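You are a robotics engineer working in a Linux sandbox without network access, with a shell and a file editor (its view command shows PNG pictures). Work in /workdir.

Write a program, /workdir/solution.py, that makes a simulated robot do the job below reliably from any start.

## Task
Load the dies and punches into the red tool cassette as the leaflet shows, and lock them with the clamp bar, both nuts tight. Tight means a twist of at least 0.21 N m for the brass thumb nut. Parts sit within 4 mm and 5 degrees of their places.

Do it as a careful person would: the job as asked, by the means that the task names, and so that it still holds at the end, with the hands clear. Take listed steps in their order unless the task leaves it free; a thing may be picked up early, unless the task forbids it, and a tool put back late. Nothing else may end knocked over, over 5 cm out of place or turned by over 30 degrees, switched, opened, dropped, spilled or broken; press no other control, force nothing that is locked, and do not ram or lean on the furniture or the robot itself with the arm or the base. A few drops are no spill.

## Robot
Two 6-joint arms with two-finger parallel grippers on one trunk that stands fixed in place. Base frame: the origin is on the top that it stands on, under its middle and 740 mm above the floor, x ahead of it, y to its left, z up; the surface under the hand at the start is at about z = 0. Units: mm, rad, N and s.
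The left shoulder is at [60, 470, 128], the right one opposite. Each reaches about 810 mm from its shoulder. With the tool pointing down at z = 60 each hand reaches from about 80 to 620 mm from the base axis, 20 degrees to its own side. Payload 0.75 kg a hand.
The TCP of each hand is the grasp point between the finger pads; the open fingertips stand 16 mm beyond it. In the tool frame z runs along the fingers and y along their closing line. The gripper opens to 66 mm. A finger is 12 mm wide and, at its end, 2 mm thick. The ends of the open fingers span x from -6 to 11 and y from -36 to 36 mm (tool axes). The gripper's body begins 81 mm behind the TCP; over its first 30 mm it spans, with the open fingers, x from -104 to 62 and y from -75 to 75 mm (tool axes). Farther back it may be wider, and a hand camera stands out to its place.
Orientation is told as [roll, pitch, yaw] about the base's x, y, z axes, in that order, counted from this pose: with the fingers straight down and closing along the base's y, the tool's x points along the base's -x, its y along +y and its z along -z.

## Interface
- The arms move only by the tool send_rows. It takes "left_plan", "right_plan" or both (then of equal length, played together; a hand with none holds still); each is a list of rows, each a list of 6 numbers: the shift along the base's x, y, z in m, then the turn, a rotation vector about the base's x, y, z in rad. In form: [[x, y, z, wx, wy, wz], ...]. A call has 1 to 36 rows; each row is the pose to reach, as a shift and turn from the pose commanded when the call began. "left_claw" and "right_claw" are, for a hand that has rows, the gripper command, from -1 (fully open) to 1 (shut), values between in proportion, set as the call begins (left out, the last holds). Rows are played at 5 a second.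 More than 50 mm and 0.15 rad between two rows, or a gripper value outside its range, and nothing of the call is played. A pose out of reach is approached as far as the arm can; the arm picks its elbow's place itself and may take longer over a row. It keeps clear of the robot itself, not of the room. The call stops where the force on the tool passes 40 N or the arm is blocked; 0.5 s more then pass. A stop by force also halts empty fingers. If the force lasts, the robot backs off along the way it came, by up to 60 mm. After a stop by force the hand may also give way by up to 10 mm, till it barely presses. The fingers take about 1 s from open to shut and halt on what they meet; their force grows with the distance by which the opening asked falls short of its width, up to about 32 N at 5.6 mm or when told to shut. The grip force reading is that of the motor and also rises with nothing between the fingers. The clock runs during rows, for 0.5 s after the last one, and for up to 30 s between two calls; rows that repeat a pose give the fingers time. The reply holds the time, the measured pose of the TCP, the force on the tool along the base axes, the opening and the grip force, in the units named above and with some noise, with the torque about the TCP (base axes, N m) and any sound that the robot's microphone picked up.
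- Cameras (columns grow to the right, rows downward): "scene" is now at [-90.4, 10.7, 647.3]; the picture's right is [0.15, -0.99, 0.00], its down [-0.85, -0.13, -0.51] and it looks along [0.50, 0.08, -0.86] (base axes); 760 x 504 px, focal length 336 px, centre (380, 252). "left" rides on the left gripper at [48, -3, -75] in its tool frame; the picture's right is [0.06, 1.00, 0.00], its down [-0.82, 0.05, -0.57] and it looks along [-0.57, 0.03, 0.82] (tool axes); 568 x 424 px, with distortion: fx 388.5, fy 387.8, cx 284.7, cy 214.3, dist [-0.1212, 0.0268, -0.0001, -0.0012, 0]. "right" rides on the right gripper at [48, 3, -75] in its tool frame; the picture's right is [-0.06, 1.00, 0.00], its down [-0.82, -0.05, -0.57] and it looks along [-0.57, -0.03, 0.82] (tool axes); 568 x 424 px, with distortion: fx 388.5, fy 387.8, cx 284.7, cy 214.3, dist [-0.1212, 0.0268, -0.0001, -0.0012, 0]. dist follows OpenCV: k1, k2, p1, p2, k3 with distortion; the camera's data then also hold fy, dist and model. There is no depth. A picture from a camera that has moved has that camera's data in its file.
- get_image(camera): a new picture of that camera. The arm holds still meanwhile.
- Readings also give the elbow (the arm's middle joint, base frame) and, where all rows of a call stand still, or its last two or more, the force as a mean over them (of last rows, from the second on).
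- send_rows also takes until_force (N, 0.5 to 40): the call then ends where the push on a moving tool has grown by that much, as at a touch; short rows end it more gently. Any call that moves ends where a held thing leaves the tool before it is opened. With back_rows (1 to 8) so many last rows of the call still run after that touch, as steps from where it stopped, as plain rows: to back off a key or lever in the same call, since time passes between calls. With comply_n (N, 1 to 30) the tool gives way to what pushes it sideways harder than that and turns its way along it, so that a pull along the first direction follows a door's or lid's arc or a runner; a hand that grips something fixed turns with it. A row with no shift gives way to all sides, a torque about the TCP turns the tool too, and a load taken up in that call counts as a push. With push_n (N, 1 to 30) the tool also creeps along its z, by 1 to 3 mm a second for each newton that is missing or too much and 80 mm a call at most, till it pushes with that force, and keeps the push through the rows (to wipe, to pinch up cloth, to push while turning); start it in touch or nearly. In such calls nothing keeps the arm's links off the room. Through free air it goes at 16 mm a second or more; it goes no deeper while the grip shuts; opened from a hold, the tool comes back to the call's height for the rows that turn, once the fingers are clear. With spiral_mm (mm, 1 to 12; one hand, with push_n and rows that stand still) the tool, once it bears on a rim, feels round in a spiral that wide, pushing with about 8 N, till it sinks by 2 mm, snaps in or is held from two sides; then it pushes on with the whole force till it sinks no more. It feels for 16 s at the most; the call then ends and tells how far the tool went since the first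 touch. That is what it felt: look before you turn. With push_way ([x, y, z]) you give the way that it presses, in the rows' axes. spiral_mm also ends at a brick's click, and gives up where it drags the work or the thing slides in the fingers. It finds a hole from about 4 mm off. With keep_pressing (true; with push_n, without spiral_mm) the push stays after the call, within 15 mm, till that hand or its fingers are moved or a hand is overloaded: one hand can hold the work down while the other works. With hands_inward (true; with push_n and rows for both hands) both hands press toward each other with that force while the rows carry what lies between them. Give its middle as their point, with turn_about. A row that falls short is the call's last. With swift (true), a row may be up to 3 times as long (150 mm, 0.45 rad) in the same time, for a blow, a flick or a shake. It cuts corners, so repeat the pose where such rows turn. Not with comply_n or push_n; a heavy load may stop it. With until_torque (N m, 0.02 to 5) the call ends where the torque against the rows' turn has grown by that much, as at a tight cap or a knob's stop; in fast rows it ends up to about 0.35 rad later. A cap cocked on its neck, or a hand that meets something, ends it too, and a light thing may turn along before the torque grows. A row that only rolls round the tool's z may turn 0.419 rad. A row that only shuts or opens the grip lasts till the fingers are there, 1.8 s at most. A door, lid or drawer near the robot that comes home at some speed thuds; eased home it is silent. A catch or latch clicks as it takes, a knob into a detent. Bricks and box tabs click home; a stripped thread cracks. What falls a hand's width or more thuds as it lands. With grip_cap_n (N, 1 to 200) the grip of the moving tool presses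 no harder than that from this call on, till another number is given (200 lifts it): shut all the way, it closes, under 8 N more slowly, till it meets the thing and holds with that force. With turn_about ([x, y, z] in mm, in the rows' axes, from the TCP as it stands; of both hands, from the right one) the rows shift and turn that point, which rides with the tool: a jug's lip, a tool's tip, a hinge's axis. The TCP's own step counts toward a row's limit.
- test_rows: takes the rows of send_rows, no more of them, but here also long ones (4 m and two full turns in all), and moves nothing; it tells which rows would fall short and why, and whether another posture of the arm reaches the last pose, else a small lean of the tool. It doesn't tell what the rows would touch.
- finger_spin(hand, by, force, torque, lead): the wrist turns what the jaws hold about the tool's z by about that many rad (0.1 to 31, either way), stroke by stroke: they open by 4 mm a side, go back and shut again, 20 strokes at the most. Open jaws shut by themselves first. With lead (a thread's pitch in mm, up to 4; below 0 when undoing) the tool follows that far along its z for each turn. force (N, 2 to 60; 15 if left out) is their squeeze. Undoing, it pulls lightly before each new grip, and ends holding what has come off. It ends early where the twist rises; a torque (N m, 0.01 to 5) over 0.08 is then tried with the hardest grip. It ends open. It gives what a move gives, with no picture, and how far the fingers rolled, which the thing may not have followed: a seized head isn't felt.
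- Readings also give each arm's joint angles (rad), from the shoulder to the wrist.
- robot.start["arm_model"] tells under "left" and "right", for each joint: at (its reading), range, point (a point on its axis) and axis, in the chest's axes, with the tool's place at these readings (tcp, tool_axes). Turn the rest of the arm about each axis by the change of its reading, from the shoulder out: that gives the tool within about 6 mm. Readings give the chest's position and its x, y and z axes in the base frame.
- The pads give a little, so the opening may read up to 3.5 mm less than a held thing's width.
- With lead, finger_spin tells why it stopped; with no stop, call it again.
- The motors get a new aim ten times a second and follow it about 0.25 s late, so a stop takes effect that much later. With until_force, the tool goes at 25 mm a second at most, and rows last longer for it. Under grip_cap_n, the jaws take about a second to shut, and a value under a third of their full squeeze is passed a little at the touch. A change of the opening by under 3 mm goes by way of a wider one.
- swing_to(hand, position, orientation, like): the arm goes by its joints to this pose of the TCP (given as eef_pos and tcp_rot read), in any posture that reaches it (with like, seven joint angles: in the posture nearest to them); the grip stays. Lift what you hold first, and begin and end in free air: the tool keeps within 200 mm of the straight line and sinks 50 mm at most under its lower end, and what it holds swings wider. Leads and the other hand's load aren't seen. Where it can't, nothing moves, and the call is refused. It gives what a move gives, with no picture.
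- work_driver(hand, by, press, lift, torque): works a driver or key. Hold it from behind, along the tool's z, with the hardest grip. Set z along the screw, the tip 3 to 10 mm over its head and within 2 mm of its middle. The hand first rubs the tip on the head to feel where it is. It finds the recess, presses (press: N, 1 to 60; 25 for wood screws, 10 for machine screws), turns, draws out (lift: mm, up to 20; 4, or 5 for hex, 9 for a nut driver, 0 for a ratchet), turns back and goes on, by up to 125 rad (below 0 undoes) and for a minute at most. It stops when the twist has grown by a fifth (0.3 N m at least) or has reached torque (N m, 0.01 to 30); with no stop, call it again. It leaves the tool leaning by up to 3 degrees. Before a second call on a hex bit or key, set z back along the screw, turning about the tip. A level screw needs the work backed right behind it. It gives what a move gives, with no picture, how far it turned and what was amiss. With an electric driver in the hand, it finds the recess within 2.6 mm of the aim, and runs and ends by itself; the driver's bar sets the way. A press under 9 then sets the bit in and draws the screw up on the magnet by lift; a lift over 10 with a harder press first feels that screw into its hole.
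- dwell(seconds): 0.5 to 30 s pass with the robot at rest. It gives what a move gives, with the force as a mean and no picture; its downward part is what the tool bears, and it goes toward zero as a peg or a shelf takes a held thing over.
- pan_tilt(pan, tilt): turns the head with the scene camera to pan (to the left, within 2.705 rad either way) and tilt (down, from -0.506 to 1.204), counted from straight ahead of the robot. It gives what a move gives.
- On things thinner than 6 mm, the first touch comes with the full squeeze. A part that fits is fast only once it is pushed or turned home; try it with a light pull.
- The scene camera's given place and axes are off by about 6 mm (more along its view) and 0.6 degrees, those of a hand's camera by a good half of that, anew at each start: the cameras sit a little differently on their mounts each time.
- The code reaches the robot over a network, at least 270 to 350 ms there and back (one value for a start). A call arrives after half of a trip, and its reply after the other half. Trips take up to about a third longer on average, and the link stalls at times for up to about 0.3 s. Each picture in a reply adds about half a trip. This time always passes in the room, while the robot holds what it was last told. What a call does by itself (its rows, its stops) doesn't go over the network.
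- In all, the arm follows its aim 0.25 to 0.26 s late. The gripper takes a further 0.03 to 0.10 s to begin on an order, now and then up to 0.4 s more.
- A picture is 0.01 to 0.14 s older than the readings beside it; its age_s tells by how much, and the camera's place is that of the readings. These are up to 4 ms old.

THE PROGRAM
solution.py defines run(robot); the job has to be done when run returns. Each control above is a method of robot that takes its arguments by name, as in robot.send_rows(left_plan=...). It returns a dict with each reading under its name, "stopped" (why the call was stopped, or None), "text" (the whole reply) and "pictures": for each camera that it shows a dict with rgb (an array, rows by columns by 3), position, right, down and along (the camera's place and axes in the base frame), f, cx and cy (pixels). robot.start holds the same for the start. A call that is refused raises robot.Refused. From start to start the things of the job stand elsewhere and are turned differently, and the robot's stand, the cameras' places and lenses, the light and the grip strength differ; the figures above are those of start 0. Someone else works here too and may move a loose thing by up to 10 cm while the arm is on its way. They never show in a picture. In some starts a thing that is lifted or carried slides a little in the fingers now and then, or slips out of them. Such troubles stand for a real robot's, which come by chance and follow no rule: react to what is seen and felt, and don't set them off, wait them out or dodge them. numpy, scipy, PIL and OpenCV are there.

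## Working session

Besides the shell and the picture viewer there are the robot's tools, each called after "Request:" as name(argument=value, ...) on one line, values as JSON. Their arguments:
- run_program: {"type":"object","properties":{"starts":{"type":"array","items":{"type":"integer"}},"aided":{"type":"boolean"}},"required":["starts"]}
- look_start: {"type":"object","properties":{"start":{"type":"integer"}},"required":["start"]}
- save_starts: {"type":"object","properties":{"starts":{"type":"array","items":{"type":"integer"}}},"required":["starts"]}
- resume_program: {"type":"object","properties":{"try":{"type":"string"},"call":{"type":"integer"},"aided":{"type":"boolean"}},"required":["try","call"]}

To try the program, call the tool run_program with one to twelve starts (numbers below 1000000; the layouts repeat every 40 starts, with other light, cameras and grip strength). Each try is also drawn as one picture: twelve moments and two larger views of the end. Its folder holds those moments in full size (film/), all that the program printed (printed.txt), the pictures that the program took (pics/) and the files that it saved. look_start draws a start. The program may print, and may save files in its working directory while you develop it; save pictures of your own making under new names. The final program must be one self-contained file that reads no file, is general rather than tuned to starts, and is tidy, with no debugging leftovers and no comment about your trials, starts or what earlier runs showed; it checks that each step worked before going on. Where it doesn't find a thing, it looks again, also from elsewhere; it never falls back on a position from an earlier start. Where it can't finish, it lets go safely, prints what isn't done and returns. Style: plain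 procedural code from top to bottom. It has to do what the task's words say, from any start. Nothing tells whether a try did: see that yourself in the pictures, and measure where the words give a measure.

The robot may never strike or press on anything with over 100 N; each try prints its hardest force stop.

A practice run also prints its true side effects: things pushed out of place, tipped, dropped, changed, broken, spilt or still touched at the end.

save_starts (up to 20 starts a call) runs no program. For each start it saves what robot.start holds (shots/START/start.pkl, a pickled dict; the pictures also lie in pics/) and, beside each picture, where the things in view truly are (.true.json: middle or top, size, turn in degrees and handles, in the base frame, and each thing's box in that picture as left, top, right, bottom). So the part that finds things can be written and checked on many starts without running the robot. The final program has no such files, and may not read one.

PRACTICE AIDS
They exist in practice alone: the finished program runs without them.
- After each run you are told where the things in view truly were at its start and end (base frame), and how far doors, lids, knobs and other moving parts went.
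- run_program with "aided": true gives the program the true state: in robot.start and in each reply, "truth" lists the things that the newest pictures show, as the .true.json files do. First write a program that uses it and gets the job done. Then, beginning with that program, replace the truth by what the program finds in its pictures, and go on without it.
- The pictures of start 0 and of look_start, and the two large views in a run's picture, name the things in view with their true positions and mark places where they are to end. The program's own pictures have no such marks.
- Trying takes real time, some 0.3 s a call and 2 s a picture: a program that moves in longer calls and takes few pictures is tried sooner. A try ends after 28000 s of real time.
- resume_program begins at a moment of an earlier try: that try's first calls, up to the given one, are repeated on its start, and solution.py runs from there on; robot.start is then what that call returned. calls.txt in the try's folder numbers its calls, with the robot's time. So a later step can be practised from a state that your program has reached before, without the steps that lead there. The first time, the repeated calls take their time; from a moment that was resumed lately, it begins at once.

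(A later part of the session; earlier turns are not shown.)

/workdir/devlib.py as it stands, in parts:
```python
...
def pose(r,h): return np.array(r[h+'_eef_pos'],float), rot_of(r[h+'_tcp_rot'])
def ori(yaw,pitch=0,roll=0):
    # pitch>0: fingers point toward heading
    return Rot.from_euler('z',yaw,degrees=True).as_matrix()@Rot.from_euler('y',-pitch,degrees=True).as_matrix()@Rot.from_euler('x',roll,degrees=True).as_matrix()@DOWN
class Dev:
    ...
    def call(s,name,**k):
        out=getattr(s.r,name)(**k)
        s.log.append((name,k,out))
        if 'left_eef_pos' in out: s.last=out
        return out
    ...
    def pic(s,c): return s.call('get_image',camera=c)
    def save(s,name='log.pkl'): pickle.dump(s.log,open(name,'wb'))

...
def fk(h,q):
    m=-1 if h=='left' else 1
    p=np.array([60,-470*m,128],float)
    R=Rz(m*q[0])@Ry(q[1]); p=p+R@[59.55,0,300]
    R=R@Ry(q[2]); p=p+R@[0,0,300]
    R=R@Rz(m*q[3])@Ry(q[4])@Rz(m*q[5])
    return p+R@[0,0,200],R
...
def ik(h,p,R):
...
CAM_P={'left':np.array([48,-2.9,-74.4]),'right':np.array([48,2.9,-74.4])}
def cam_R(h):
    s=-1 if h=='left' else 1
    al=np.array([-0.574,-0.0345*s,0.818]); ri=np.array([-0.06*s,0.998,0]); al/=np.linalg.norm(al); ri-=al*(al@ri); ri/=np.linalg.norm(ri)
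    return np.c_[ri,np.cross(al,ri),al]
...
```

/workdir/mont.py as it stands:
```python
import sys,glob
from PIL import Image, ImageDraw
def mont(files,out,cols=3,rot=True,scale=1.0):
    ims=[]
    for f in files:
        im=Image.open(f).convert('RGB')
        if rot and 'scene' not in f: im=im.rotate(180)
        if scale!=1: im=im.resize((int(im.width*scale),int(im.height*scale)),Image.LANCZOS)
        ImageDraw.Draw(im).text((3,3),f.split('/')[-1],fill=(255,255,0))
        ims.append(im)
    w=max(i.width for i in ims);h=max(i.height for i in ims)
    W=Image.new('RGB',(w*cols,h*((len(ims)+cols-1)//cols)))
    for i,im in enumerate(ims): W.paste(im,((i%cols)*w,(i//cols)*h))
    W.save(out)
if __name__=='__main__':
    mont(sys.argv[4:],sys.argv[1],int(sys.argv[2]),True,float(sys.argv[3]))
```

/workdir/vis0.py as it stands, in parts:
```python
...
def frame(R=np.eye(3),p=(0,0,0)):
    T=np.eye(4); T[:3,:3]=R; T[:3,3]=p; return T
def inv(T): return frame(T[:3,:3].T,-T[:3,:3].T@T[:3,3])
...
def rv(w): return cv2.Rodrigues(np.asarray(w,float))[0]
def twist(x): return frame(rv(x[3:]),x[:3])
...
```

```bash
cd /workdir && cat > dev2.py <<'E'
from devlib import *
from vis0 import *
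F=np.diag([-1.,-1,1])
CAL={'left':([-0.14,-0.11,-0.22,0.22,-1.85,-3.34],[-7.63,0.07,-0.35,-1.08e-3,3.07e-3,0.52e-3],[-6.25,-2.,-4.91,0.02/57,0.06/57,0]),
'right':([0.03,-0.21,-0.25,0.18,-1.57,0.93],[-6.59,-0.36,-0.68,-1.35e-3,6.22e-3,-0.56e-3],[-0.08,-2.39,3.08,0.64/57,0.03/57,0.05/57])}
def true(o,h):
    p,R=fk(h,ik(h,*pose(o,h))+np.radians(CAL[h][0])); return twist(np.array(CAL[h][1]))@frame(R,p)
def camera(o,h): return true(o,h)@frame(cam_R(h)@F,CAM_P[h])@twist(np.array(CAL[h][2]))
def toread(h,T):
    T=inv(twist(np.array(CAL[h][1])))@T; return fk(h,ik(h,T[:3,3],T[:3,:3])-np.radians(CAL[h][0]))
class D3(Dev2):
    def go(s,h,p,R,fix=0,step=30,claw=None,hold=2,rel=False,**k):
        pr,Rr=toread(h,frame(R,p)); 
        for it in range(fix+1):
            p0,R0=pose(s.last,h) if it or rel else s.cmd[h]
            d=pr-p0; w=Rot.from_matrix(Rr@R0.T).as_rotvec()
            n=int(max(1,np.ceil(np.linalg.norm(d)/step),np.ceil(np.linalg.norm(w)/0.12)))
            out=s.rows(h,d,w,n,hold,claw,**k); claw=None
        T=true(out,h)
        print('   ->',np.round(p),'err',np.round(T[:3,3]-p,1),np.round(np.degrees(Rot.from_matrix(T[:3,:3]@R.T).as_rotvec()),1))
        return out
    def rows(s,h,d,w=(0,0,0),n=1,hold=2,claw=None,**k):
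        rows=[list(map(float,np.r_[np.array(d)/1000,w]*(i+1)/n)) for i in range(n)]; rows+=[rows[-1]]*hold
        a={h+'_plan':rows}
        if claw is not None: a[h+'_claw']=claw
        out=s.call('send_rows',**a,**k); s.cmd[h]=(s.cmd[h][0]+d,rv(w)@s.cmd[h][1]); s.show(h,out); return out
    def show(s,h,out):
        ex=[l for l in out['text'].split('\n') if not l.startswith(('clock','left_','right_','chest','head','left joints','right joints'))]
        print(len(s.log)-1,out['clock'],h,np.round(true(out,h)[:3,3],1),'lag',np.round(pose(out,h)[0]-s.cmd[h][0],1),out['stopped'],out[h+'_wrist_force'],out[h+'_opening'],out[h+'_grip_force'],ex)
        s.save()
    def look(s,c):
        o=s.pic(c); s.save()
        for t in o.get('truth',[]):
            if t['name'] in s.watch: print('     truth',t['name'],t['centre'],t['yaw'],t['tilt'])
    watch=()
E
cat > solution.py <<'E'
import sys, os
sys.path.insert(0,'/workdir')
from dev2 import *
def run(robot):
    D=D3(robot); D.watch=('yellow-banded die','blue-banded punch')
    D.go('right',[250,-330,220],ori(45))
    h='left'; R=ori(171-180); R=ori(-9)
    D.go(h,[144.5,204.1,200],R)
    D.go(h,[144.5,204.1,110],R,claw=-0.4,fix=1)
    D.look(h)
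    D.go(h,[144.5,204.1,48],R,rel=True,step=10)
    D.look(h)
    D.rows(h,[0,0,0],claw=1,hold=8); D.look(h)
    D.rows(h,[0,0,80],n=8); D.look(h)
    D.show(h,D.call('dwell',seconds=5)); D.look(h)
    R=ori(-90)
    D.go(h,[258,-10,150],R); D.look(h)
    D.go('right',[200,-130,150],ori(70,50)); D.look('right')
    D.go(h,[258.3,-10,100],R,step=10,rel=True); D.look(h); D.look('right')
    D.go(h,[258.3,-10,80],R,step=10,rel=True); D.look(h); D.look('right')
    D.go(h,[258.3,-10,56],R,step=5,rel=True); D.look(h); D.look('right')
    D.rows(h,[0,0,-5],n=3); D.look(h); D.look('right')
    for i in range(6): D.rows(h,[0,-5,0],n=2); D.look('right')
    D.look(h)
    D.rows(h,[0,0,0],claw=-0.2,hold=6); D.look(h); D.look('right')
    D.rows(h,[0,0,100],n=5); D.look(h)
    D.go(h,[250,300,220],ori(-45))
    h='right'; R=ori(12)
    D.go(h,[126.7,-144.7,200],R)
    D.go(h,[126.7,-144.7,120],R,claw=-0.2,fix=1)
    D.look(h)
    D.go(h,[126.7,-144.7,70],R,rel=True,step=10)
    D.rows(h,[0,0,0],claw=1,hold=8); D.look(h)
    D.rows(h,[0,0,80],n=8); D.look(h)
    D.go(h,[220,-130,200],ori(90,0)); D.look(h)
    D.go(h,[220,-130,200],ori(90,45)); D.look(h)
    D.go(h,[220,-130,200],ori(90,80)); D.look(h)
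    D.show(h,D.call('dwell',seconds=10)); D.look(h)
    D.go(h,[220,-130,200],ori(90,0)); D.look(h)
    D.go(h,[322,0,170],ori(90,0)); D.look(h)
    D.go(h,[322.1,0,130],ori(90,0),rel=True,step=10); D.look(h)
    D.go(h,[322.1,0,100],ori(90,0),rel=True,step=10); D.look(h)
    D.go(h,[322.1,0,78],ori(90,0),rel=True,step=5); D.look(h)
    D.rows(h,[0,0,0],claw=0.2,hold=6); D.look(h)
    D.rows(h,[0,0,100],n=5); D.look(h)
E
```

```text
(no output)
```

Request:
run_program(starts=[0], aided=true)

```text
start 0: the program ran to its end; ended at 134 s after 79 calls; force stops 0; side effects: none; picture: runs/008_start0/film.png
truly, at the start (base frame, mm): green-banded die middle [211.0, 476.0, 17.0], turned 12.0 degrees; red-banded die middle [323.0, 212.0, 10.0], turned -63.0 degrees; blue-banded die middle [345.0, 485.0, 17.0], turned -14.0 degrees; yellow-banded die middle [145.0, 205.0, 30.0], turned 171.0 degrees; ear punch middle [469.0, -227.0, 40.0], turned -63.0 degrees; orange-banded punch middle [452.0, -343.0, 40.0], turned -121.0 degrees; blue-banded punch middle [127.0, -145.0, 40.0], turned 12.0 degrees; ear punch middle [423.0, -149.0, 40.0], turned -160.0 degrees; clamp bar middle [409.0, 67.0, 47.0], turned -80.0 degrees; brass thumb nut middle [452.0, 264.0, 9.0], turned 44.0 degrees; brass thumb nut middle [333.0, -139.0, 9.0], turned -40.0 degrees; leaflet middle [598.0, 96.0, 133.0], turned -93.0 degrees; ring binder middle [620.0, 560.0, 159.0], turned -88.0 degrees
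truly, at the end (base frame, mm): green-banded die middle [211.0, 476.0, 17.0], turned 12.0 degrees; red-banded die middle [323.0, 212.0, 10.0], turned -63.0 degrees; blue-banded die middle [345.0, 485.0, 17.0], turned -14.0 degrees; yellow-banded die middle [258.0, -23.0, 40.0], turned 90.0 degrees; ear punch middle [469.0, -227.0, 40.0], turned -63.0 degrees; orange-banded punch middle [452.0, -343.0, 40.0], turned -121.0 degrees; blue-banded punch middle [322.0, 1.0, 50.0], turned 90.0 degrees; ear punch middle [423.0, -149.0, 40.0], turned -160.0 degrees; clamp bar middle [409.0, 67.0, 47.0], turned -80.0 degrees; brass thumb nut middle [452.0, 264.0, 9.0], turned 44.0 degrees; brass thumb nut middle [333.0, -139.0, 9.0], turned -40.0 degrees; leaflet middle [598.0, 96.0, 133.0], turned -93.0 degrees
.6 -129.6  194.7] lag [-1.4  0.2 -5.1] None [10.3, 12.1, 0.0] 13.5 31.8 []
   -> [ 220 -130  200] err [-1.4  0.4 -5.3] [-1.5  2.   1.3]
     truth yellow-banded die [258.0, -23.0, 40.0] 90.0 0
     truth blue-banded punch [217.0, -107.0, 174.0] 89.0 44
62 99.6 right [ 218.9 -131.3  205.3] lag [-1.3 -1.4  5.1] None [-1.2, 0.7, 4.1] 13.5 32.2 []
   -> [ 220 -130  200] err [-1.1 -1.3  5.3] [-0.1  0.3  1. ]
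     truth yellow-banded die [258.0, -23.0, 40.0] 90.0 0
     truth blue-banded punch [218.0, -101.0, 201.0] 88.0 80
64 111.1 right [ 218.3 -132.   204. ] lag [-1.9 -2.1  3.8] None [-2.8, -0.8, 1.7] 13.5 32.3 []
     truth yellow-banded die [258.0, -23.0, 40.0] 90.0 0
     truth blue-banded punch [217.0, -102.0, 200.0] 88.0 80
66 115.6 right [ 220.  -132.3  204.2] lag [-0.1 -2.3  4.3] None [-6.5, -14.6, -9.3] 13.5 32.9 []
   -> [ 220 -130  200] err [ 0.  -2.3  4.2] [ 0.   1.5 -0.2]
     truth yellow-banded die [258.0, -23.0, 40.0] 90.0 0
     truth blue-banded punch [219.0, -131.0, 174.0] 90.0 1
68 118.7 right [319.8  -3.6 170.6] lag [-2.2 -3.6  0.7] None [-16.8, -28.5, -13.0] 13.5 32.1 []
   -> [322   0 170] err [-2.2 -3.6  0.6] [-0.4  1.5 -0.4]
     truth yellow-banded die [258.0, -23.0, 40.0] 90.0 0
     truth blue-banded punch [319.0, -2.0, 140.0] 89.0 2
70 121.6 right [324.6   1.5 125.3] lag [ 0.4 -2.1 -3.9] None [7.2, 10.8, 3.3] 13.5 32.1 []
   -> [322.   0. 130.] err [ 2.5  1.5 -4.7] [-0.3  0.5  0.2]
     truth yellow-banded die [258.0, -23.0, 40.0] 90.0 0
     truth blue-banded punch [324.0, 3.0, 95.0] 90.0 0
72 124.1 right [ 3.223e+02 -3.000e-01  9.210e+01] lag [  0.6  -2.4 -11.6] None [9.9, 18.0, 1.4] 13.5 31.5 []
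   -> [322.   0. 100.] err [ 0.2 -0.3 -7.9] [-1.1  0.5  0.3]
     truth yellow-banded die [258.0, -23.0, 40.0] 90.0 0
     truth blue-banded punch [322.0, 1.0, 61.0] 90.0 1
74 126.6 right [322.2  -1.   80.8] lag [ 0.7 -3.4 -8.9] None [13.4, 19.9, 5.4] 13.5 32.0 []
   -> [322.   0.  78.] err [ 0.1 -1.   2.8] [ 0.1 -0.3 -0.2]
     truth yellow-banded die [258.0, -23.0, 40.0] 90.0 0
     truth blue-banded punch [322.0, 1.0, 50.0] 90.0 0
76 130.7 right [322.5  -0.9  81.2] lag [ 1.  -3.3 -8.5] None [-5.4, -9.4, -2.4] 26.4 0.0 []
     truth yellow-banded die [258.0, -23.0, 40.0] 90.0 0
     truth blue-banded punch [322.0, 1.0, 50.0] 90.0 0
78 133.6 right [320.9   1.9 190. ] lag [-0.9  0.1  0.2] None [-15.3, -26.2, -10.6] 26.4 0.1 []
     truth yellow-banded die [258.0, -23.0, 40.0] 90.0 0
     truth blue-banded punch [322.0, 1.0, 50.0] 90.0 0
```

```bash
cd /workdir && head -c 6500 runs/008_start0/printed.txt | cut -c1-190; ls runs/008_start0/pics | tr '\n' ' '
```

```text
1 2.9 right [ 250.9 -328.7  225.7] lag [0.9 1.4 5.8] None [10.0, 8.8, 3.0] 65.9 0.1 []
   -> [ 250 -330  220] err [0.9 1.3 5.7] [ 0.8  1.1 -0.2]
2 5.7 left [144.1 203.1 201.6] lag [-0.4 -1.   1.7] None [4.3, -11.6, 4.5] 66.2 0.0 []
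   -> [144. 204. 200.] err [-0.4 -1.   1.6] [ 0.8 -0.1  0. ]
3 7.5 left [143.2 207.7 117. ] lag [-1.2  3.5  6.9] None [1.4, -0.4, 6.6] 46.0 0.1 []
4 9.0 left [144.7 206.1 107.9] lag [-1.   5.6  4.9] None [-3.3, 3.5, 2.6] 46.0 0.0 []
   -> [144. 204. 110.] err [ 0.2  2.  -2.1] [ 0.4 -0.1 -0. ]
     truth yellow-banded die [145.0, 205.0, 30.0] 171.0 0
     truth blue-banded punch [127.0, -145.0, 40.0] 12.0 0
6 12.0 left [146.5 199.7  48.4] lag [1.  1.2 5.3] None [-0.5, -1.2, 7.2] 46.0 0.0 []
   -> [144. 204.  48.] err [ 2.  -4.4  0.4] [-0.3  0.2 -0.1]
     truth yellow-banded die [145.0, 205.0, 30.0] 171.0 0
     truth blue-banded punch [127.0, -145.0, 40.0] 12.0 0
8 15.6 left [146.8 199.7  47.9] lag [1.3 1.2 4.8] None [-1.8, 4.2, 3.6] 25.5 31.9 []
     truth yellow-banded die [144.0, 201.0, 30.0] 171.0 1
     truth blue-banded punch [127.0, -145.0, 40.0] 12.0 0
10 19.1 left [144.6 202.2 115.2] lag [-0.9  3.3 -7.8] None [1.8, -0.1, -12.2] 25.5 32.4 []
     truth yellow-banded die [142.0, 204.0, 97.0] 171.0 3
     truth blue-banded punch [127.0, -145.0, 40.0] 12.0 0
12 25.6 left [144.7 201.  116.8] lag [-0.8  2.1 -6.2] None [2.4, -3.3, -9.0] 25.5 31.9 []
     truth yellow-banded die [142.0, 202.0, 99.0] 171.0 3
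     truth blue-banded punch [127.0, -145.0, 40.0] 12.0 0
14 29.8 left [256.4  -8.7 145.2] lag [-1.6  1.3 -4.7] None [-10.7, 23.5, -10.1] 25.5 32.2 []
   -> [258 -10 150] err [-1.6  1.3 -4.8] [0.5 1.1 0.3]
     truth yellow-banded die [256.0, -6.0, 127.0] 90.0 0
     truth blue-banded punch [127.0, -145.0, 40.0] 12.0 0
16 33.6 right [ 199.2 -131.5  161. ] lag [-1.1 -1.2 11. ] None [0.4, -1.7, 9.1] 65.9 0.1 []
   -> [ 200 -130  150] err [-0.8 -1.5 11. ] [0.5 0.5 0.7]
     truth yellow-banded die [256.0, -7.0, 127.0] 90.0 0
     truth blue-banded punch [127.0, -145.0, 40.0] 12.0 0
18 36.5 left [259.2  -9.4 102.5] lag [-0.3  1.7 -2.1] None [2.1, -3.9, 2.8] 25.5 32.3 []
   -> [258. -10. 100.] err [0.9 0.6 2.5] [ 0.1  0.1 -0.3]
     truth yellow-banded die [259.0, -7.0, 84.0] 90.0 1
     truth blue-banded punch [127.0, -145.0, 40.0] 12.0 0
     truth yellow-banded die [259.0, -7.0, 84.0] 90.0 1
     truth blue-banded punch [127.0, -145.0, 40.0] 12.0 0
21 39.5 left [258.9  -9.4  81.4] lag [ 0.4  2.3 -0.8] None [2.1, -3.1, 4.1] 25.5 32.2 []
   -> [258. -10.  80.] err [0.6 0.6 1.4] [-0.4 -0.1 -0.2]
     truth yellow-banded die [259.0, -7.0, 63.0] 90.0 1
     truth blue-banded punch [127.0, -145.0, 40.0] 12.0 0
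     truth yellow-banded die [258.0, -7.0, 63.0] 90.0 1
     truth blue-banded punch [127.0, -145.0, 40.0] 12.0 0
24 43.2 left [257.9  -9.7  57.9] lag [-0.   2.6  1.2] None [3.1, -4.8, 7.2] 25.5 32.3 []
   -> [258. -10.  56.] err [-0.4  0.3  1.9] [ 0.1 -0.2  0.2]
     truth yellow-banded die [258.0, -7.0, 40.0] 90.0 1
     truth blue-banded punch [127.0, -145.0, 40.0] 12.0 0
     truth yellow-banded die [258.0, -7.0, 40.0] 90.0 1
     truth blue-banded punch [127.0, -145.0, 40.0] 12.0 0
27 46.3 left [258.3 -10.1  57.2] lag [0.4 2.2 5.5] None [4.9, -10.0, 13.7] 25.5 32.3 []
     truth yellow-banded die [258.0, -8.0, 40.0] 90.0 0
     truth blue-banded punch [127.0, -145.0, 40.0] 12.0 0
     truth yellow-banded die [258.0, -8.0, 40.0] 90.0 0
     truth blue-banded punch [127.0, -145.0, 40.0] 12.0 0
30 49.2 left [258.6 -12.2  57.4] lag [0.7 5.1 5.6] None [-8.0, 21.4, 4.8] 25.5 31.9 []
     truth yellow-banded die [258.0, -10.0, 40.0] 90.0 0
     truth blue-banded punch [127.0, -145.0, 40.0] 12.0 0
32 51.5 left [258.6 -17.4  57.5] lag [0.7 4.8 5.7] None [-7.8, 22.3, 4.1] 25.5 32.0 []
     truth yellow-banded die [258.0, -15.0, 40.0] 90.0 0
     truth blue-banded punch [127.0, -145.0, 40.0] 12.0 0
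34 53.8 left [258.8 -23.3  57.4] lag [1.  3.9 5.6] None [-9.6, 22.3, 5.1] 25.5 32.2 []
     truth yellow-banded die [258.0, -21.0, 40.0] 90.0 0
     truth blue-banded punch [127.0, -145.0, 40.0] 12.0 0
36 56.0 left [258.7 -28.2  57.6] lag [0.9 4.  5.7] None [-9.2, 23.3, 4.9] 25.5 31.5 []
     truth yellow-banded die [258.0, -26.0, 40.0] 90.0 0
     truth blue-banded punch [127.0, -145.0, 40.0] 12.0 0
38 58.3 left [258.7 -29.8  57.9] lag [0.9 7.4 6.2] None [-9.0, 29.5, 9.3] 25.5 32.7 []
     truth yellow-banded die [258.0, -27.0, 40.0] 90.0 3
     truth blue-banded punch [127.0, -145.0, 40.0] 12.0 0
40 60.7 left [258.8 -35.5  59. ] lag [1.  6.7 7.2] None [-10.1, 31.2, 7.0] 25.5 32.1 []
     truth yellow-banded die [258.0, -30.0, 43.0] 90.0 13
     truth blue-banded punch [127.0, -145.0, 40.0] 12.0 0
     truth yellow-banded die [258.0, -30.0, 43.0] 90.0 14
     truth blue-banded punch [127.0, -145.0, 40.0] 12.0 0
43 64.4 left [260.  -38.6  55.4] lag [2.2 3.6 3.6] None [-6.5, 20.3, 3.8] 39.7 0.0 []
     truth yellow-banded die [258.0, -23.0, 40.0] 90.0 0
     truth blue-banded punch [127.0, -145.0, 40.0] 12.0 0
     truth yellow-banded die [258.0, -23.0, 40.0] 90.0 0
     truth blue-banded punch [127.0, -145.0, 40.0] 12.0 0
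46 68.0 left [258.3 -40.  149.2] lag [ 0.4  1.6 -2.6] None [-11.5, 27.5, -9.1] 39.7 0.1 []
     truth yellow-banded die [258.0, -23.0, 40.0] 90.0 0
     truth blue-banded punch [127.0, -145.0, 40.0] 12.0 0
48 72.3 left [250.2 297.4 222.5] lag [ 0.2 -2.6  2.6] None [8.1, -7.5, 4.9] 39.7 0.1 []
   -> [250 300 220] err [ 0.2 -2.6  2.5] [-0.1  0.5 -0.3]
49 75.8 right [ 124.9 -146.5  205.7] lag [-1.8 -1.8  5.6] None [-3.8, -12.4, -6.6] 65.9 0.0 []
   -> [ 127. -145.  200.] err [-1.8 -1.8  5.7] [ 0.7 -0.6  0.5]
50 77.7 right [ 127.2 -146.7  129.4] lag [ 0.5 -1.9  9.3] None [-1.1, 1.0, 7.4] 39.8 0.0 []
51 79.2 right [ 126.8 -145.   118.9] lag [ 0.6 -2.2  8.2] None [0.4, -3.3, 4.7] 39.8 0.1 []
   -> [ 127. -145.  120.] err [ 0.1 -0.3 -1.1] [-0.1 -0.2  0. ]
     truth yellow-banded die [258.0, -23.0, 40.0] 90.0 0
     truth blue-banded punch [127.0, -145.0, 40.0] 12.0 0
53 82.2 right [ 125.  -142.9   71.8] lag [-1.1 -0.4 10. ] None [-0.4, 1.5, 6.4] 39.8 0.0 []
   -> [ 127. -145.   70.] err [-1.7  1.8  1.8] [ 0.2  0.3 -0.1]
54 85.2 right [ 125.1 -143.2   70.8] lag [-1.  -0.7  9.1] None [-1.2, -4.4, 4.6] 13.5 32.3 []
     truth yellow-banded die [258.0, -23.0, 40.0] 90.0 0
     truth blue-banded punch [126.0, -143.0, 40.0] 12.0 0
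56 88.8 right [ 125.3 -145.6  134.4] lag [-1.1 -2.7 -7.2] None [0.0, 2.3, -11.7] 13.5 32.5 []
     truth yellow-banded die [2
000_left.json 000_left.png 000_right.json 000_right.png 000_scene.json 000_scene.png 006_left.json 006_left.png 009_left.json 009_left.png 011_left.json 011_left.png 014_left.json 014_left.png 017_left.json 017_left.png 019_left.json 019_left.png 022_right.json 022_right.png 024_left.json 024_left.png 025_right.json 025_right.png 028_left.json 028_left.png 029_right.json 029_right.png 031_left.json 031_left.png 032_right.json 032_right.png 035_left.json 035_left.png 036_right.json 036_right.png 038_right.json 038_right.png 041_right.json 041_right.png 043_right.json 043_right.png 045_right.json 045_right.png 048_right.json 048_right.png 050_right.json 050_right.png 051_left.json 051_left.png 054_left.json 054_left.png 055_right.json 055_right.png 057_left.json 057_left.png 064_right.json 064_right.png 068_right.json 068_right.png 070_right.json 070_right.png 073_right.json 073_right.png 075_right.json 075_right.png 078_right.json 078_right.png 081_right.json 081_right.png 083_right.json 083_right.png 086_right.json 086_right.png 088_right.json 088_right.png 090_right.json 090_right.png 093_right.json 093_right.png 095_right.json 095_right.png 098_right.json 098_right.png 
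```

```bash
cd /workdir && P=runs/008_start0/pics; python3 mont.py pics/a.png 3 1.0 $P/006_left.png $P/009_left.png $P/017_left.png $P/024_left.png $P/025_right.png $P/028_left.png $P/064_right.png $P/088_right.png $P/090_right.png
```

```text
(no output)
```

View /workdir/pics/a.png

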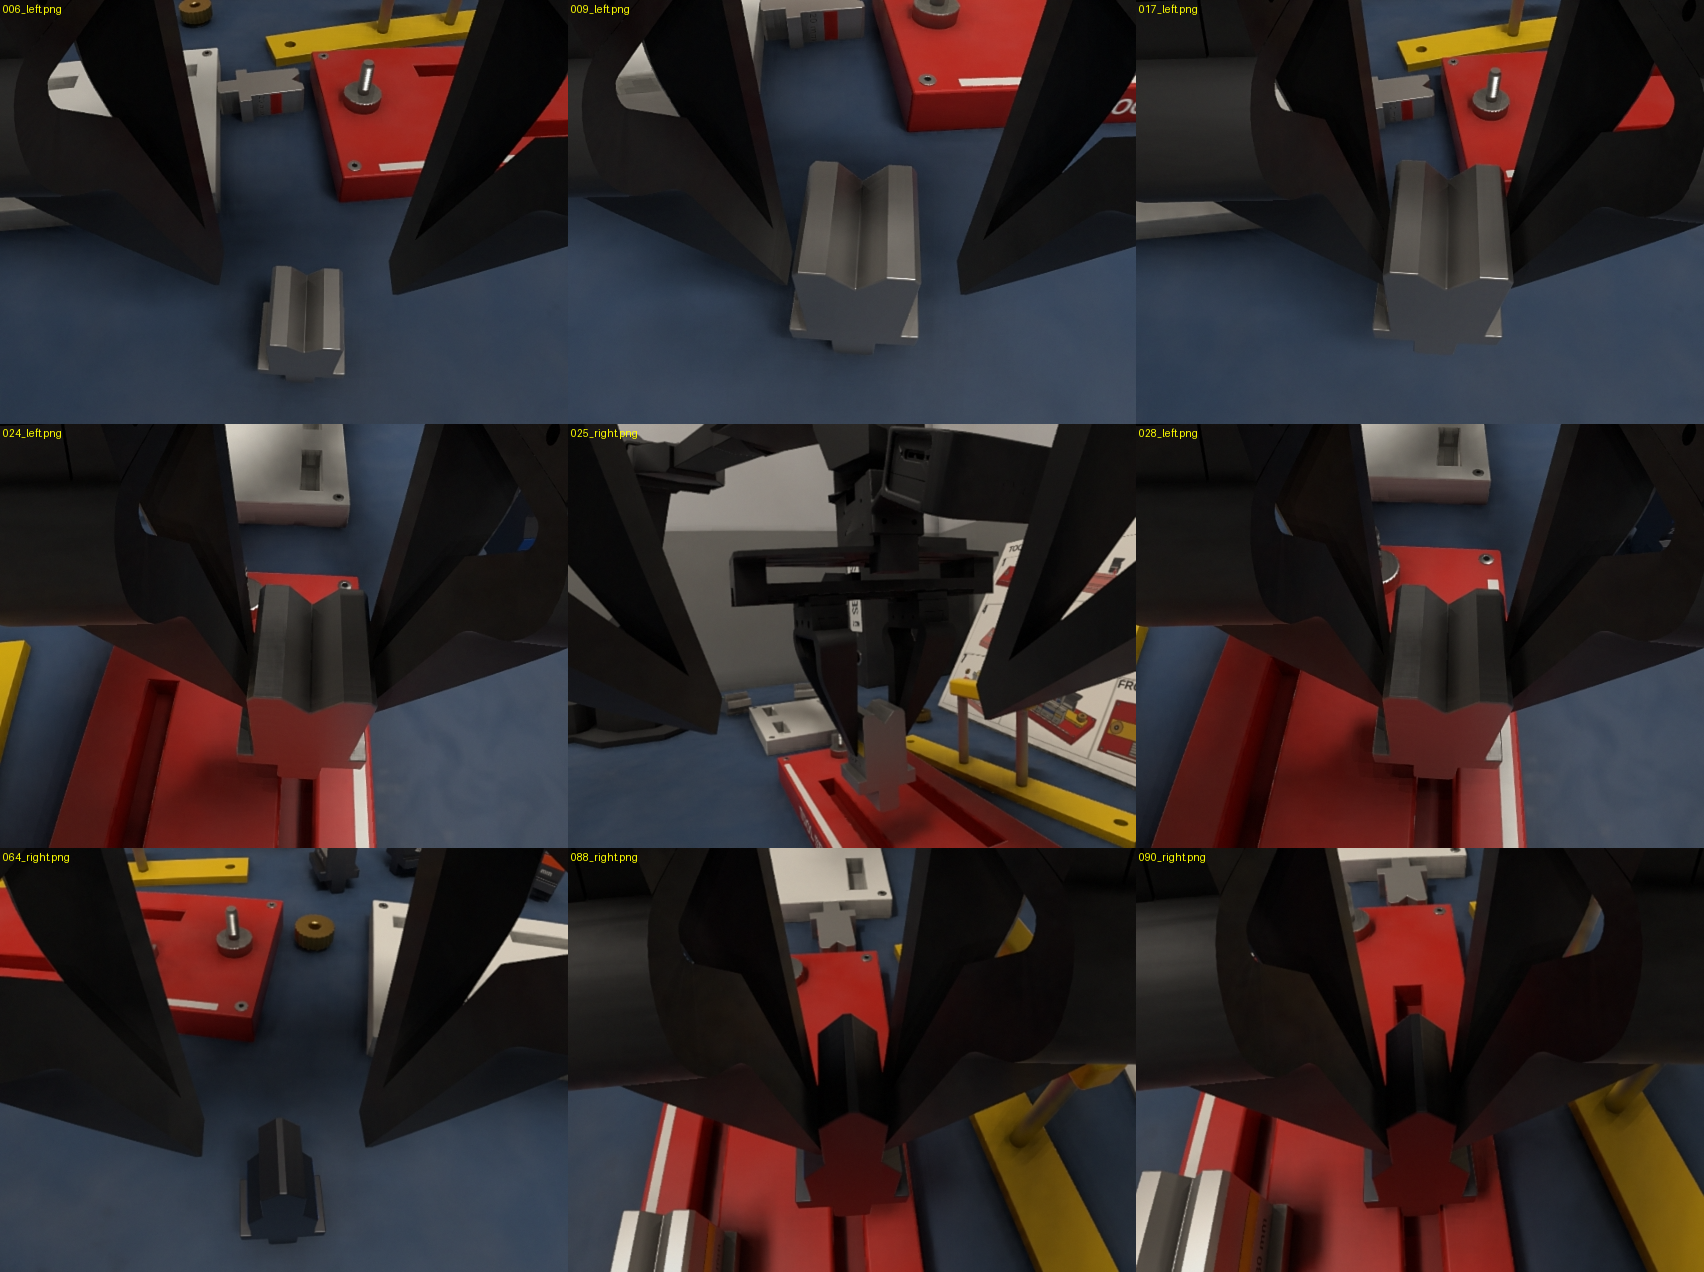

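```bash
cd /workdir
cat > solution.py <<'E'
import sys, os
sys.path.insert(0,'/workdir')
from dev2 import *
def down(D,h,p,R,zs,**k):
    for z in zs: D.go(h,[p[0],p[1],z],R,rel=True,step=8,hold=2,**k)
def run(robot):
    D=D3(robot); D.watch=()
    D.go('left',[250,330,220],ori(-45))
    h='right'
    for p,yaw,pit,y in (([428.37,-146.77],20,0,-20.5),([466.1,-221.96],-63,15,80.3)):
        R=ori(yaw,pit)
        D.go(h,[*p,200],R,claw=0); D.go(h,[*p,140],R); down(D,h,p,R,(110,90,70))
        D.rows(h,[0,0,0],claw=1,hold=8); D.rows(h,[0,0,100],n=6)
        R=ori(90,pit); D.go(h,[330,-100,190],ori(45,pit)); D.go(h,[322.1,y,160],R); down(D,h,[322.1,y],R,(130,115,100)); D.look(h); down(D,h,[322.1,y],R,(78,))
        D.rows(h,[0,0,0],claw=0.2,hold=6); D.rows(h,[0,0,100],n=5)
    D.go(h,[250,-230,220],ori(60,20))
    h='left'; D.watch=('clamp bar',); p=[409.57,66.99]; R=ori(-80.2)
    D.go(h,[*p,200],R,claw=0); D.go(h,[*p,150],R); down(D,h,p,R,(120,105,88)); D.look(h)
    D.rows(h,[0,0,0],claw=1,hold=8); D.rows(h,[0,0,130],n=8); D.look(h)
    R=ori(-90); p=[290.2,29.8]; D.go(h,[*p,215],R); down(D,h,p,R,(185,165,150)); D.look(h); D.look('scene')
    D.go('right',[200,-160,130],ori(60,20)); D.look('right')
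    down(D,h,p,R,(144,)); D.look('right'); down(D,h,p,R,(136,)); D.look('right'); down(D,h,p,R,(128,)); D.look('right'); down(D,h,p,R,(119,)); D.look('right')
    D.rows(h,[0,0,0],claw=0,hold=6); D.rows(h,[0,0,100],n=5); D.look('right')
    D.go(h,[250,330,220],ori(-45))
    h='right'; D.watch=('brass thumb nut',); p=[332.86,-139.02]; R=ori(0)
    D.go(h,[*p,200],R,claw=-0.3); D.go(h,[*p,100],R); down(D,h,p,R,(70,50,20)); D.look(h)
    D.rows(h,[0,0,0],claw=1,hold=8); D.rows(h,[0,0,100],n=8); D.look(h)
    R=ori(90); p=[290.2,29.8-118]; D.go(h,[*p,130],R); down(D,h,p,R,(105,90,80)); D.look(h)
    D.go('left',[190,0,130],ori(-50,25)); D.look('left')
    down(D,h,p,R,(70,)); D.look('left'); D.look(h)
    D.go('left',[250,330,220],ori(-45))
E
```

```text
(no output)
```

Request:
run_program(starts=[0], aided=true)

```text
start 0: the program crashed; ended at 60 s after 25 calls; force stops 0; side effects: none; picture: runs/009_start0/film.png
truly, at the start (base frame, mm): green-banded die middle [211.0, 476.0, 17.0], turned 12.0 degrees; red-banded die middle [323.0, 212.0, 10.0], turned -63.0 degrees; blue-banded die middle [345.0, 485.0, 17.0], turned -14.0 degrees; yellow-banded die middle [145.0, 205.0, 30.0], turned 171.0 degrees; ear punch middle [469.0, -227.0, 40.0], turned -63.0 degrees; orange-banded punch middle [452.0, -343.0, 40.0], turned -121.0 degrees; blue-banded punch middle [127.0, -145.0, 40.0], turned 12.0 degrees; ear punch middle [423.0, -149.0, 40.0], turned -160.0 degrees; clamp bar middle [409.0, 67.0, 47.0], turned -80.0 degrees; brass thumb nut middle [452.0, 264.0, 9.0], turned 44.0 degrees; brass thumb nut middle [333.0, -139.0, 9.0], turned -40.0 degrees; leaflet middle [598.0, 96.0, 133.0], turned -93.0 degrees; ring binder middle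 [620.0, 560.0, 159.0], turned -88.0 degrees
truly, at the end (base frame, mm): green-banded die middle [211.0, 476.0, 17.0], turned 12.0 degrees; red-banded die middle [323.0, 212.0, 10.0], turned -63.0 degrees; blue-banded die middle [345.0, 485.0, 17.0], turned -14.0 degrees; yellow-banded die middle [145.0, 205.0, 30.0], turned 171.0 degrees; ear punch middle [329.0, -169.0, 28.0], turned -85.0 degrees; orange-banded punch middle [452.0, -343.0, 40.0], turned -121.0 degrees; blue-banded punch middle [127.0, -145.0, 40.0], turned 12.0 degrees; ear punch middle [322.0, -23.0, 50.0], turned -90.0 degrees; clamp bar middle [409.0, 67.0, 47.0], turned -80.0 degrees; brass thumb nut middle [452.0, 264.0, 9.0], turned 44.0 degrees; brass thumb nut middle [320.0, -131.0, 9.0], turned -42.0 degrees; leaflet middle [598.0, 96.0, 133.0], turned -93.0 degrees; ring binder middle [620.0, 560.0, 159.0], turned -88.0 degrees
 err [-0.3  1.6  8. ] [ 0.7 -0.4 -0. ]
16 34.0 right [321.9 -19.2  85.9] lag [-2.1 -1.6  1.4] None [-3.2, -5.9, -1.5] 26.7 0.0 []
17 36.3 right [321.5 -19.8 171.7] lag [ -2.7  -1.7 -12.7] None [1.9, 3.5, -2.3] 26.7 0.1 []
18 42.2 right [ 462.6 -220.6  203.8] lag [-3.5  1.3  3.8] None [-17.3, -13.4, -8.0] 32.6 0.1 []
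   -> [ 466. -222.  200.] err [-3.5  1.4  3.8] [-0.7 -0.5  0.7]
19 43.9 right [ 463.7 -223.2  145.9] lag [-2.4 -1.3  5.9] None [1.7, 2.6, 5.9] 32.6 0.1 []
   -> [ 466. -222.  140.] err [-2.4 -1.2  5.9] [-0.6 -0.6  0.6]
20 46.2 right [ 466.4 -222.3  111.8] lag [-2.1 -1.6  7.6] None [1.8, 2.2, 5.9] 32.6 0.1 []
   -> [ 466. -222.  110.] err [ 0.3 -0.4  1.8] [ 0.3 -0.4 -0.1]
21 48.1 right [ 466.6 -221.6   90.3] lag [-1.6 -1.3  7.9] None [2.3, 1.4, 6.2] 32.6 0.1 []
   -> [ 466. -222.   90.] err [0.5 0.3 0.3] [ 0.1  0.1 -0.2]
22 50.0 right [ 465.8 -221.2   70. ] lag [-1.9 -0.5  7.9] None [1.7, 2.5, 6.5] 32.6 0.0 []
   -> [ 466. -222.   70.] err [-0.3  0.7  0. ] [ 0.1  0.1 -0.2]
23 53.1 right [ 466.4 -221.1   70.6] lag [-1.3 -0.4  8.5] None [1.4, 2.6, 9.7] 14.3 31.9 []
24 55.6 right [ 466.8 -220.3  138.8] lag [ -1.1   1.  -23.1] None [1.8, 0.2, -14.4] 14.0 32.5 []
25 59.8 right [ 349.5 -115.8  178.3] lag [ 19.3 -15.8 -11.3] stopped in row 16 (right hand): the held thing left the tool; the commanded pose is now the measured one [-0.8, -0.9, -0.1] 0.0 24.8 ['stopped in row 16 (right hand): the held thing left the tool; the commanded pose is now the measured one']
   -> [ 330 -100  190] err [ 19.5 -15.8 -11.7] [ -0.7   1.5 -13.7]
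Traceback (most recent call last):
  File "solution.py", line 14, in run
    R=ori(90,pit); D.go(h,[330,-100,190],ori(45,pit)); D.go(h,[322.1,y,160],R); down(D,h,[322.1,y],R,(130,115,100)); D.look(h); down(D,h,[322.1,y],R,(78,))
                                                       ~~~~^^^^^^^^^^^^^^^^^^^
  File "/workdir/dev2.py", line 13, in go
    pr,Rr=toread(h,frame(R,p));
          ~~~~~~^^^^^^^^^^^^^^
  File "/workdir/dev2.py", line 10, in toread
    T=inv(twist(np.array(CAL[h][1])))@T; return fk(h,ik(h,T[:3,3],T[:3,:3])-np.radians(CAL[h][0]))
                                                     ~~~~~~~~~~~~~~~~~~~~~~^~~~~~~~~~~~~~~~~~~~~~
TypeError: unsupported operand type(s) for -: 'NoneType' and 'float'
```

```bash
cd /workdir && head -c 4200 runs/009_start0/printed.txt | cut -c1-190 | grep -v '^   ->'; cat runs/009_start0/calls.txt | tail -5 | cut -c1-200; python3 - <<'E'
import pickle
L=pickle.load(open('runs/009_start0/log.pkl','rb'))
print(L[25][2]['text'])
for i,(n,k,o) in enumerate(L):
    for t in o.get('truth',[]):
        if t['name']=='ear punch': print(i,t['centre'],t['yaw'],t['tilt'],end=' | ')
E
```

```text
1 2.5 left [252.  329.2 221.9] lag [ 1.9 -0.8  2. ] None [7.3, -7.3, 3.8] 66.2 0.1 []
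2 4.6 right [ 424.1 -146.5  205.1] lag [-4.3  0.3  5.1] None [-14.7, -13.4, -6.1] 32.7 0.1 []
3 6.5 right [ 425.8 -145.   145.7] lag [-2.6  1.8  5.6] None [5.3, 3.9, 5.8] 32.7 0.1 []
4 8.8 right [ 428.9 -149.3  112.1] lag [-2.1 -0.7  7.7] None [1.7, 2.3, 5.6] 32.7 0.1 []
5 10.6 right [ 431.1 -148.1   89.4] lag [ 0.6 -2.   7.1] None [2.6, 1.3, 6.0] 32.7 0.1 []
6 12.5 right [ 426.8 -146.5   70.6] lag [-1.  -1.7  7.7] None [3.3, 1.3, 6.3] 32.7 0.2 []
7 15.6 right [ 426.8 -146.9   69.6] lag [-1.  -2.1  6.7] None [-0.4, -2.6, 6.4] 13.8 32.0 []
8 18.2 right [ 426.4 -146.7  138. ] lag [ -1.4  -1.6 -24.6] None [1.1, 0.4, -13.9] 13.8 32.3 []
9 20.3 right [ 330.9 -100.8  171.3] lag [  0.9  -0.9 -18.4] None [15.9, 20.2, -1.2] 13.8 32.2 []
10 22.9 right [321.5 -24.9 157.6] lag [-0.6 -4.4 -2.3] None [-9.7, -16.6, -8.4] 13.8 32.3 []
11 25.1 right [322.1 -19.3 127.2] lag [-0.6 -3.2 -5. ] None [5.4, 8.6, 1.2] 13.8 31.3 []
12 26.8 right [322.  -19.2 116.7] lag [-0.8 -1.9 -3.3] None [4.8, 6.4, 1.4] 13.8 31.8 []
13 28.6 right [321.  -21.5  96.9] lag [-1.9 -3.  -6.4] None [6.5, 10.5, 0.0] 13.8 31.9 []
15 31.1 right [321.8 -18.9  86. ] lag [-2.2 -1.3  1.5] None [2.0, 1.7, 1.9] 13.8 31.9 []
16 34.0 right [321.9 -19.2  85.9] lag [-2.1 -1.6  1.4] None [-3.2, -5.9, -1.5] 26.7 0.0 []
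17 36.3 right [321.5 -19.8 171.7] lag [ -2.7  -1.7 -12.7] None [1.9, 3.5, -2.3] 26.7 0.1 []
18 42.2 right [ 462.6 -220.6  203.8] lag [-3.5  1.3  3.8] None [-17.3, -13.4, -8.0] 32.6 0.1 []
19 43.9 right [ 463.7 -223.2  145.9] lag [-2.4 -1.3  5.9] None [1.7, 2.6, 5.9] 32.6 0.1 []
20 46.2 right [ 466.4 -222.3  111.8] lag [-2.1 -1.6  7.6] None [1.8, 2.2, 5.9] 32.6 0.1 []
21 48.1 right [ 466.6 -221.6   90.3] lag [-1.6 -1.3  7.9] None [2.3, 1.4, 6.2] 32.6 0.1 []
22 50.0 right [ 465.8 -221.2   70. ] lag [-1.9 -0.5  7.9] None [1.7, 2.5, 6.5] 32.6 0.0 []
23 53.1 right [ 466.4 -221.1   70.6] lag [-1.3 -0.4  8.5] None [1.4, 2.6, 9.7] 14.3 31.9 []
24 55.6 right [ 466.8 -220.3  138.8] lag [ -1.1   1.  -23.1] None [1.8, 0.2, -14.4] 14.0 32.5 []
25 59.8 right [ 349.5 -115.8  178.3] lag [ 19.3 -15.8 -11.3] stopped in row 16 (right hand): the held thing left the tool; the commanded pose is now the measured one [-0.8, -0.9, -0.1] 0.0 2
Traceback (most recent call last):
  File "solution.py", line 14, in run
    R=ori(90,pit); D.go(h,[330,-100,190],ori(45,pit)); D.go(h,[322.1,y,160],R); down(D,h,[322.1,y],R,(130,115,100)); D.look(h); down(D,h,[322.1,y],R,(78,))
                                                       ~~~~^^^^^^^^^^^^^^^^^^^
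  File "/workdir/dev2.py", line 13, in go
    pr,Rr=toread(h,frame(R,p));
          ~~~~~~^^^^^^^^^^^^^^
  File "/workdir/dev2.py", line 10, 
21 48.1 s send_rows
22 50.0 s send_rows
23 53.1 s send_rows
24 55.6 s send_rows
25 59.8 s send_rows
clock: 59.8
left_eef_pos: [251.6, 335.2, 222.6]
left_tcp_rot: [-0.009, 0.04, -0.73]
left_wrist_force: [1.2, 0.2, -1.5]
left_ft_torque: [-0.01, 0.01, 0.01]
left_opening: 66.2
left_grip_force: 0.0
left_joint angles: [0.609, -0.384, 0.0, 1.977, 0.005, 1.592, -0.12]
left_elbow: [13.3, 502.6, 429.4]
right_eef_pos: [352.0, -121.0, 176.8]
right_tcp_rot: [-0.016, -0.208, 0.564]
right_wrist_force: [-0.8, -0.9, -0.1]
right_ft_torque: [0.15, 0.02, 0.04]
right_opening: 0.0
right_grip_force: 24.8
right_joint angles: [0.913, 0.206, 0.0, 1.491, -0.089, 1.258, 0.368]
right_elbow: [131.8, -373.5, 412.8]
right joints allow a turn about the tool's z of: [2.618, -3.316]
chest position: [0.1, 0.1, 128.1]
chest axes: [[1.0, 0.0, 0.0], [0.0, 1.0, 0.0], [0.0, 0.0, 1.0]]
head pan, tilt: [0.154, 1.035]
stopped in row 16 (right hand): the held thing left the tool; the commanded pose is now the measured one
0 [469.0, -227.0, 40.0] -63.0 0 | 0 [423.0, -149.0, 40.0] -160.0 0 | 1 [469.0, -227.0, 40.0] -63.0 0 | 1 [423.0, -149.0, 40.0] -160.0 0 | 2 [469.0, -227.0, 40.0] -63.0 0 | 2 [423.0, -149.0, 40.0] -160.0 0 | 3 [469.0, -227.0, 40.0] -63.0 0 | 3 [423.0, -149.0, 40.0] -160.0 0 | 4 [469.0, -227.0, 40.0] -63.0 0 | 4 [423.0, -149.0, 40.0] -160.0 0 | 5 [469.0, -227.0, 40.0] -63.0 0 | 5 [423.0, -149.0, 40.0] -160.0 0 | 6 [469.0, -227.0, 40.0] -63.0 0 | 6 [423.0, -149.0, 40.0] -160.0 0 | 7 [469.0, -227.0, 40.0] -63.0 0 | 7 [423.0, -148.0, 40.0] -160.0 0 | 8 [469.0, -227.0, 40.0] -63.0 0 | 8 [421.0, -149.0, 109.0] -161.0 4 | 9 [469.0, -227.0, 40.0] -63.0 0 | 9 [326.0,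 -105.0, 142.0] -136.0 3 | 10 [469.0, -227.0, 40.0] -63.0 0 | 10 [320.0, -30.0, 128.0] -91.0 2 | 11 [469.0, -227.0, 40.0] -63.0 0 | 11 [322.0, -24.0, 98.0] -90.0 0 | 12 [469.0, -227.0, 40.0] -63.0 0 | 12 [322.0, -23.0, 87.0] -90.0 0 | 13 [469.0, -227.0, 40.0] -63.0 0 | 13 [321.0, -26.0, 67.0] -90.0 0 | 14 [469.0, -227.0, 40.0] -63.0 0 | 14 [321.0, -26.0, 67.0] -90.0 0 | 15 [469.0, -227.0, 40.0] -63.0 0 | 15 [322.0, -23.0, 57.0] -90.0 1 | 16 [469.0, -227.0, 40.0] -63.0 0 | 16 [322.0, -23.0, 50.0] -90.0 0 | 17 [469.0, -227.0, 40.0] -63.0 0 | 17 [322.0, -23.0, 50.0] -90.0 0 | 18 [469.0, -227.0, 40.0] -63.0 0 | 18 [322.0, -23.0, 50.0] -90.0 0 | 19 [469.0, -227.0, 40.0] -63.0 0 | 19 [322.0, -23.0, 50.0] -90.0 0 | 20 [469.0, -227.0, 40.0] -63.0 0 | 20 [322.0, -23.0, 50.0] -90.0 0 | 21 [469.0, -227.0, 40.0] -63.0 0 | 21 [322.0, -23.0, 50.0] -90.0 0 | 22 [469.0, -227.0, 40.0] -63.0 0 | 22 [322.0, -23.0, 50.0] -90.0 0 | 23 [469.0, -227.0, 40.0] -63.0 0 | 23 [322.0, -23.0, 50.0] -90.0 0 | 24 [468.0, -228.0, 108.0] -64.0 4 | 24 [322.0, -23.0, 50.0] -90.0 0 | 25 [329.0, -169.0, 28.0] -85.0 97 | 25 [322.0, -23.0, 50.0] -90.0 0 | 
```

View /workdir/runs/009_start0/film.png

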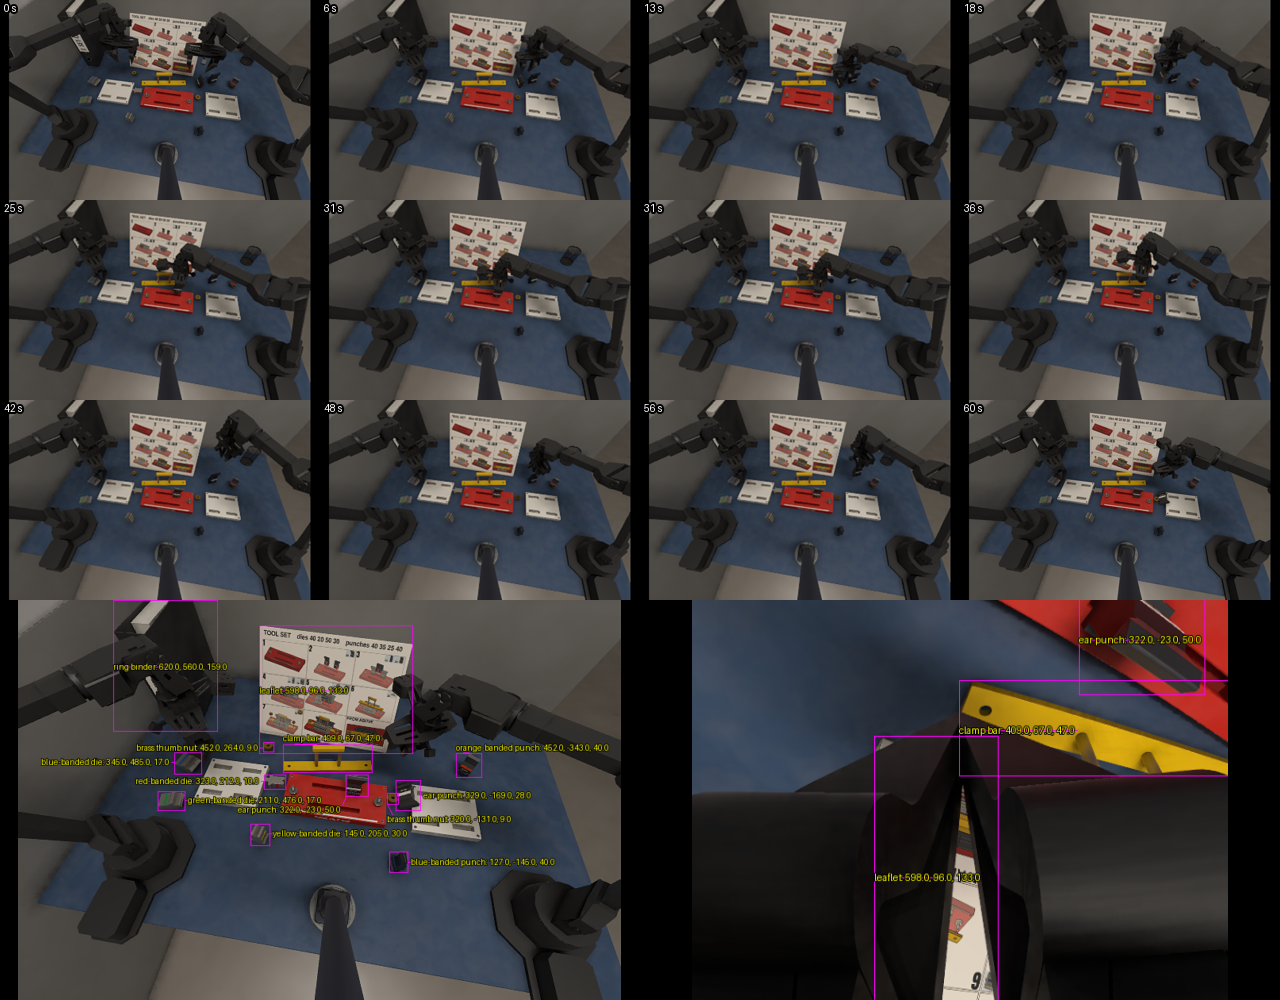

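```bash
cd /workdir && cat > solution.py <<'E'
import sys, os
sys.path.insert(0,'/workdir')
from dev2 import *
def inhand(D,h,name):
    T=true(D.last,h)
    c=[t for t in D.last.get('truth',[]) if t['name']==name]
    if c:
        t=min(c,key=lambda t:np.linalg.norm(t['centre']-T[:3,3])); print('     inhand',np.round(put(inv(T),np.array(t['centre'])),1),t['yaw'],t['tilt'])
def run(robot):
    D=D3(robot); h='right'
    D.rows(h,[0,0,30],n=2); inhand(D,h,'ear punch')
    for i in range(8):
        D.rows(h,[-17,15,0],[0,0,np.radians(13)],n=2,hold=0); inhand(D,h,'ear punch')
        if D.last['stopped']: return
    for i in range(3):
        D.rows(h,[136,-120,0],[0,0,-np.radians(104)],n=16,hold=0); inhand(D,h,'ear punch')
        if D.last['stopped']: return
        D.rows(h,[-136,120,0],[0,0,np.radians(104)],n=16,hold=0); inhand(D,h,'ear punch')
        if D.last['stopped']: return
E
```

```text
(no output)
```

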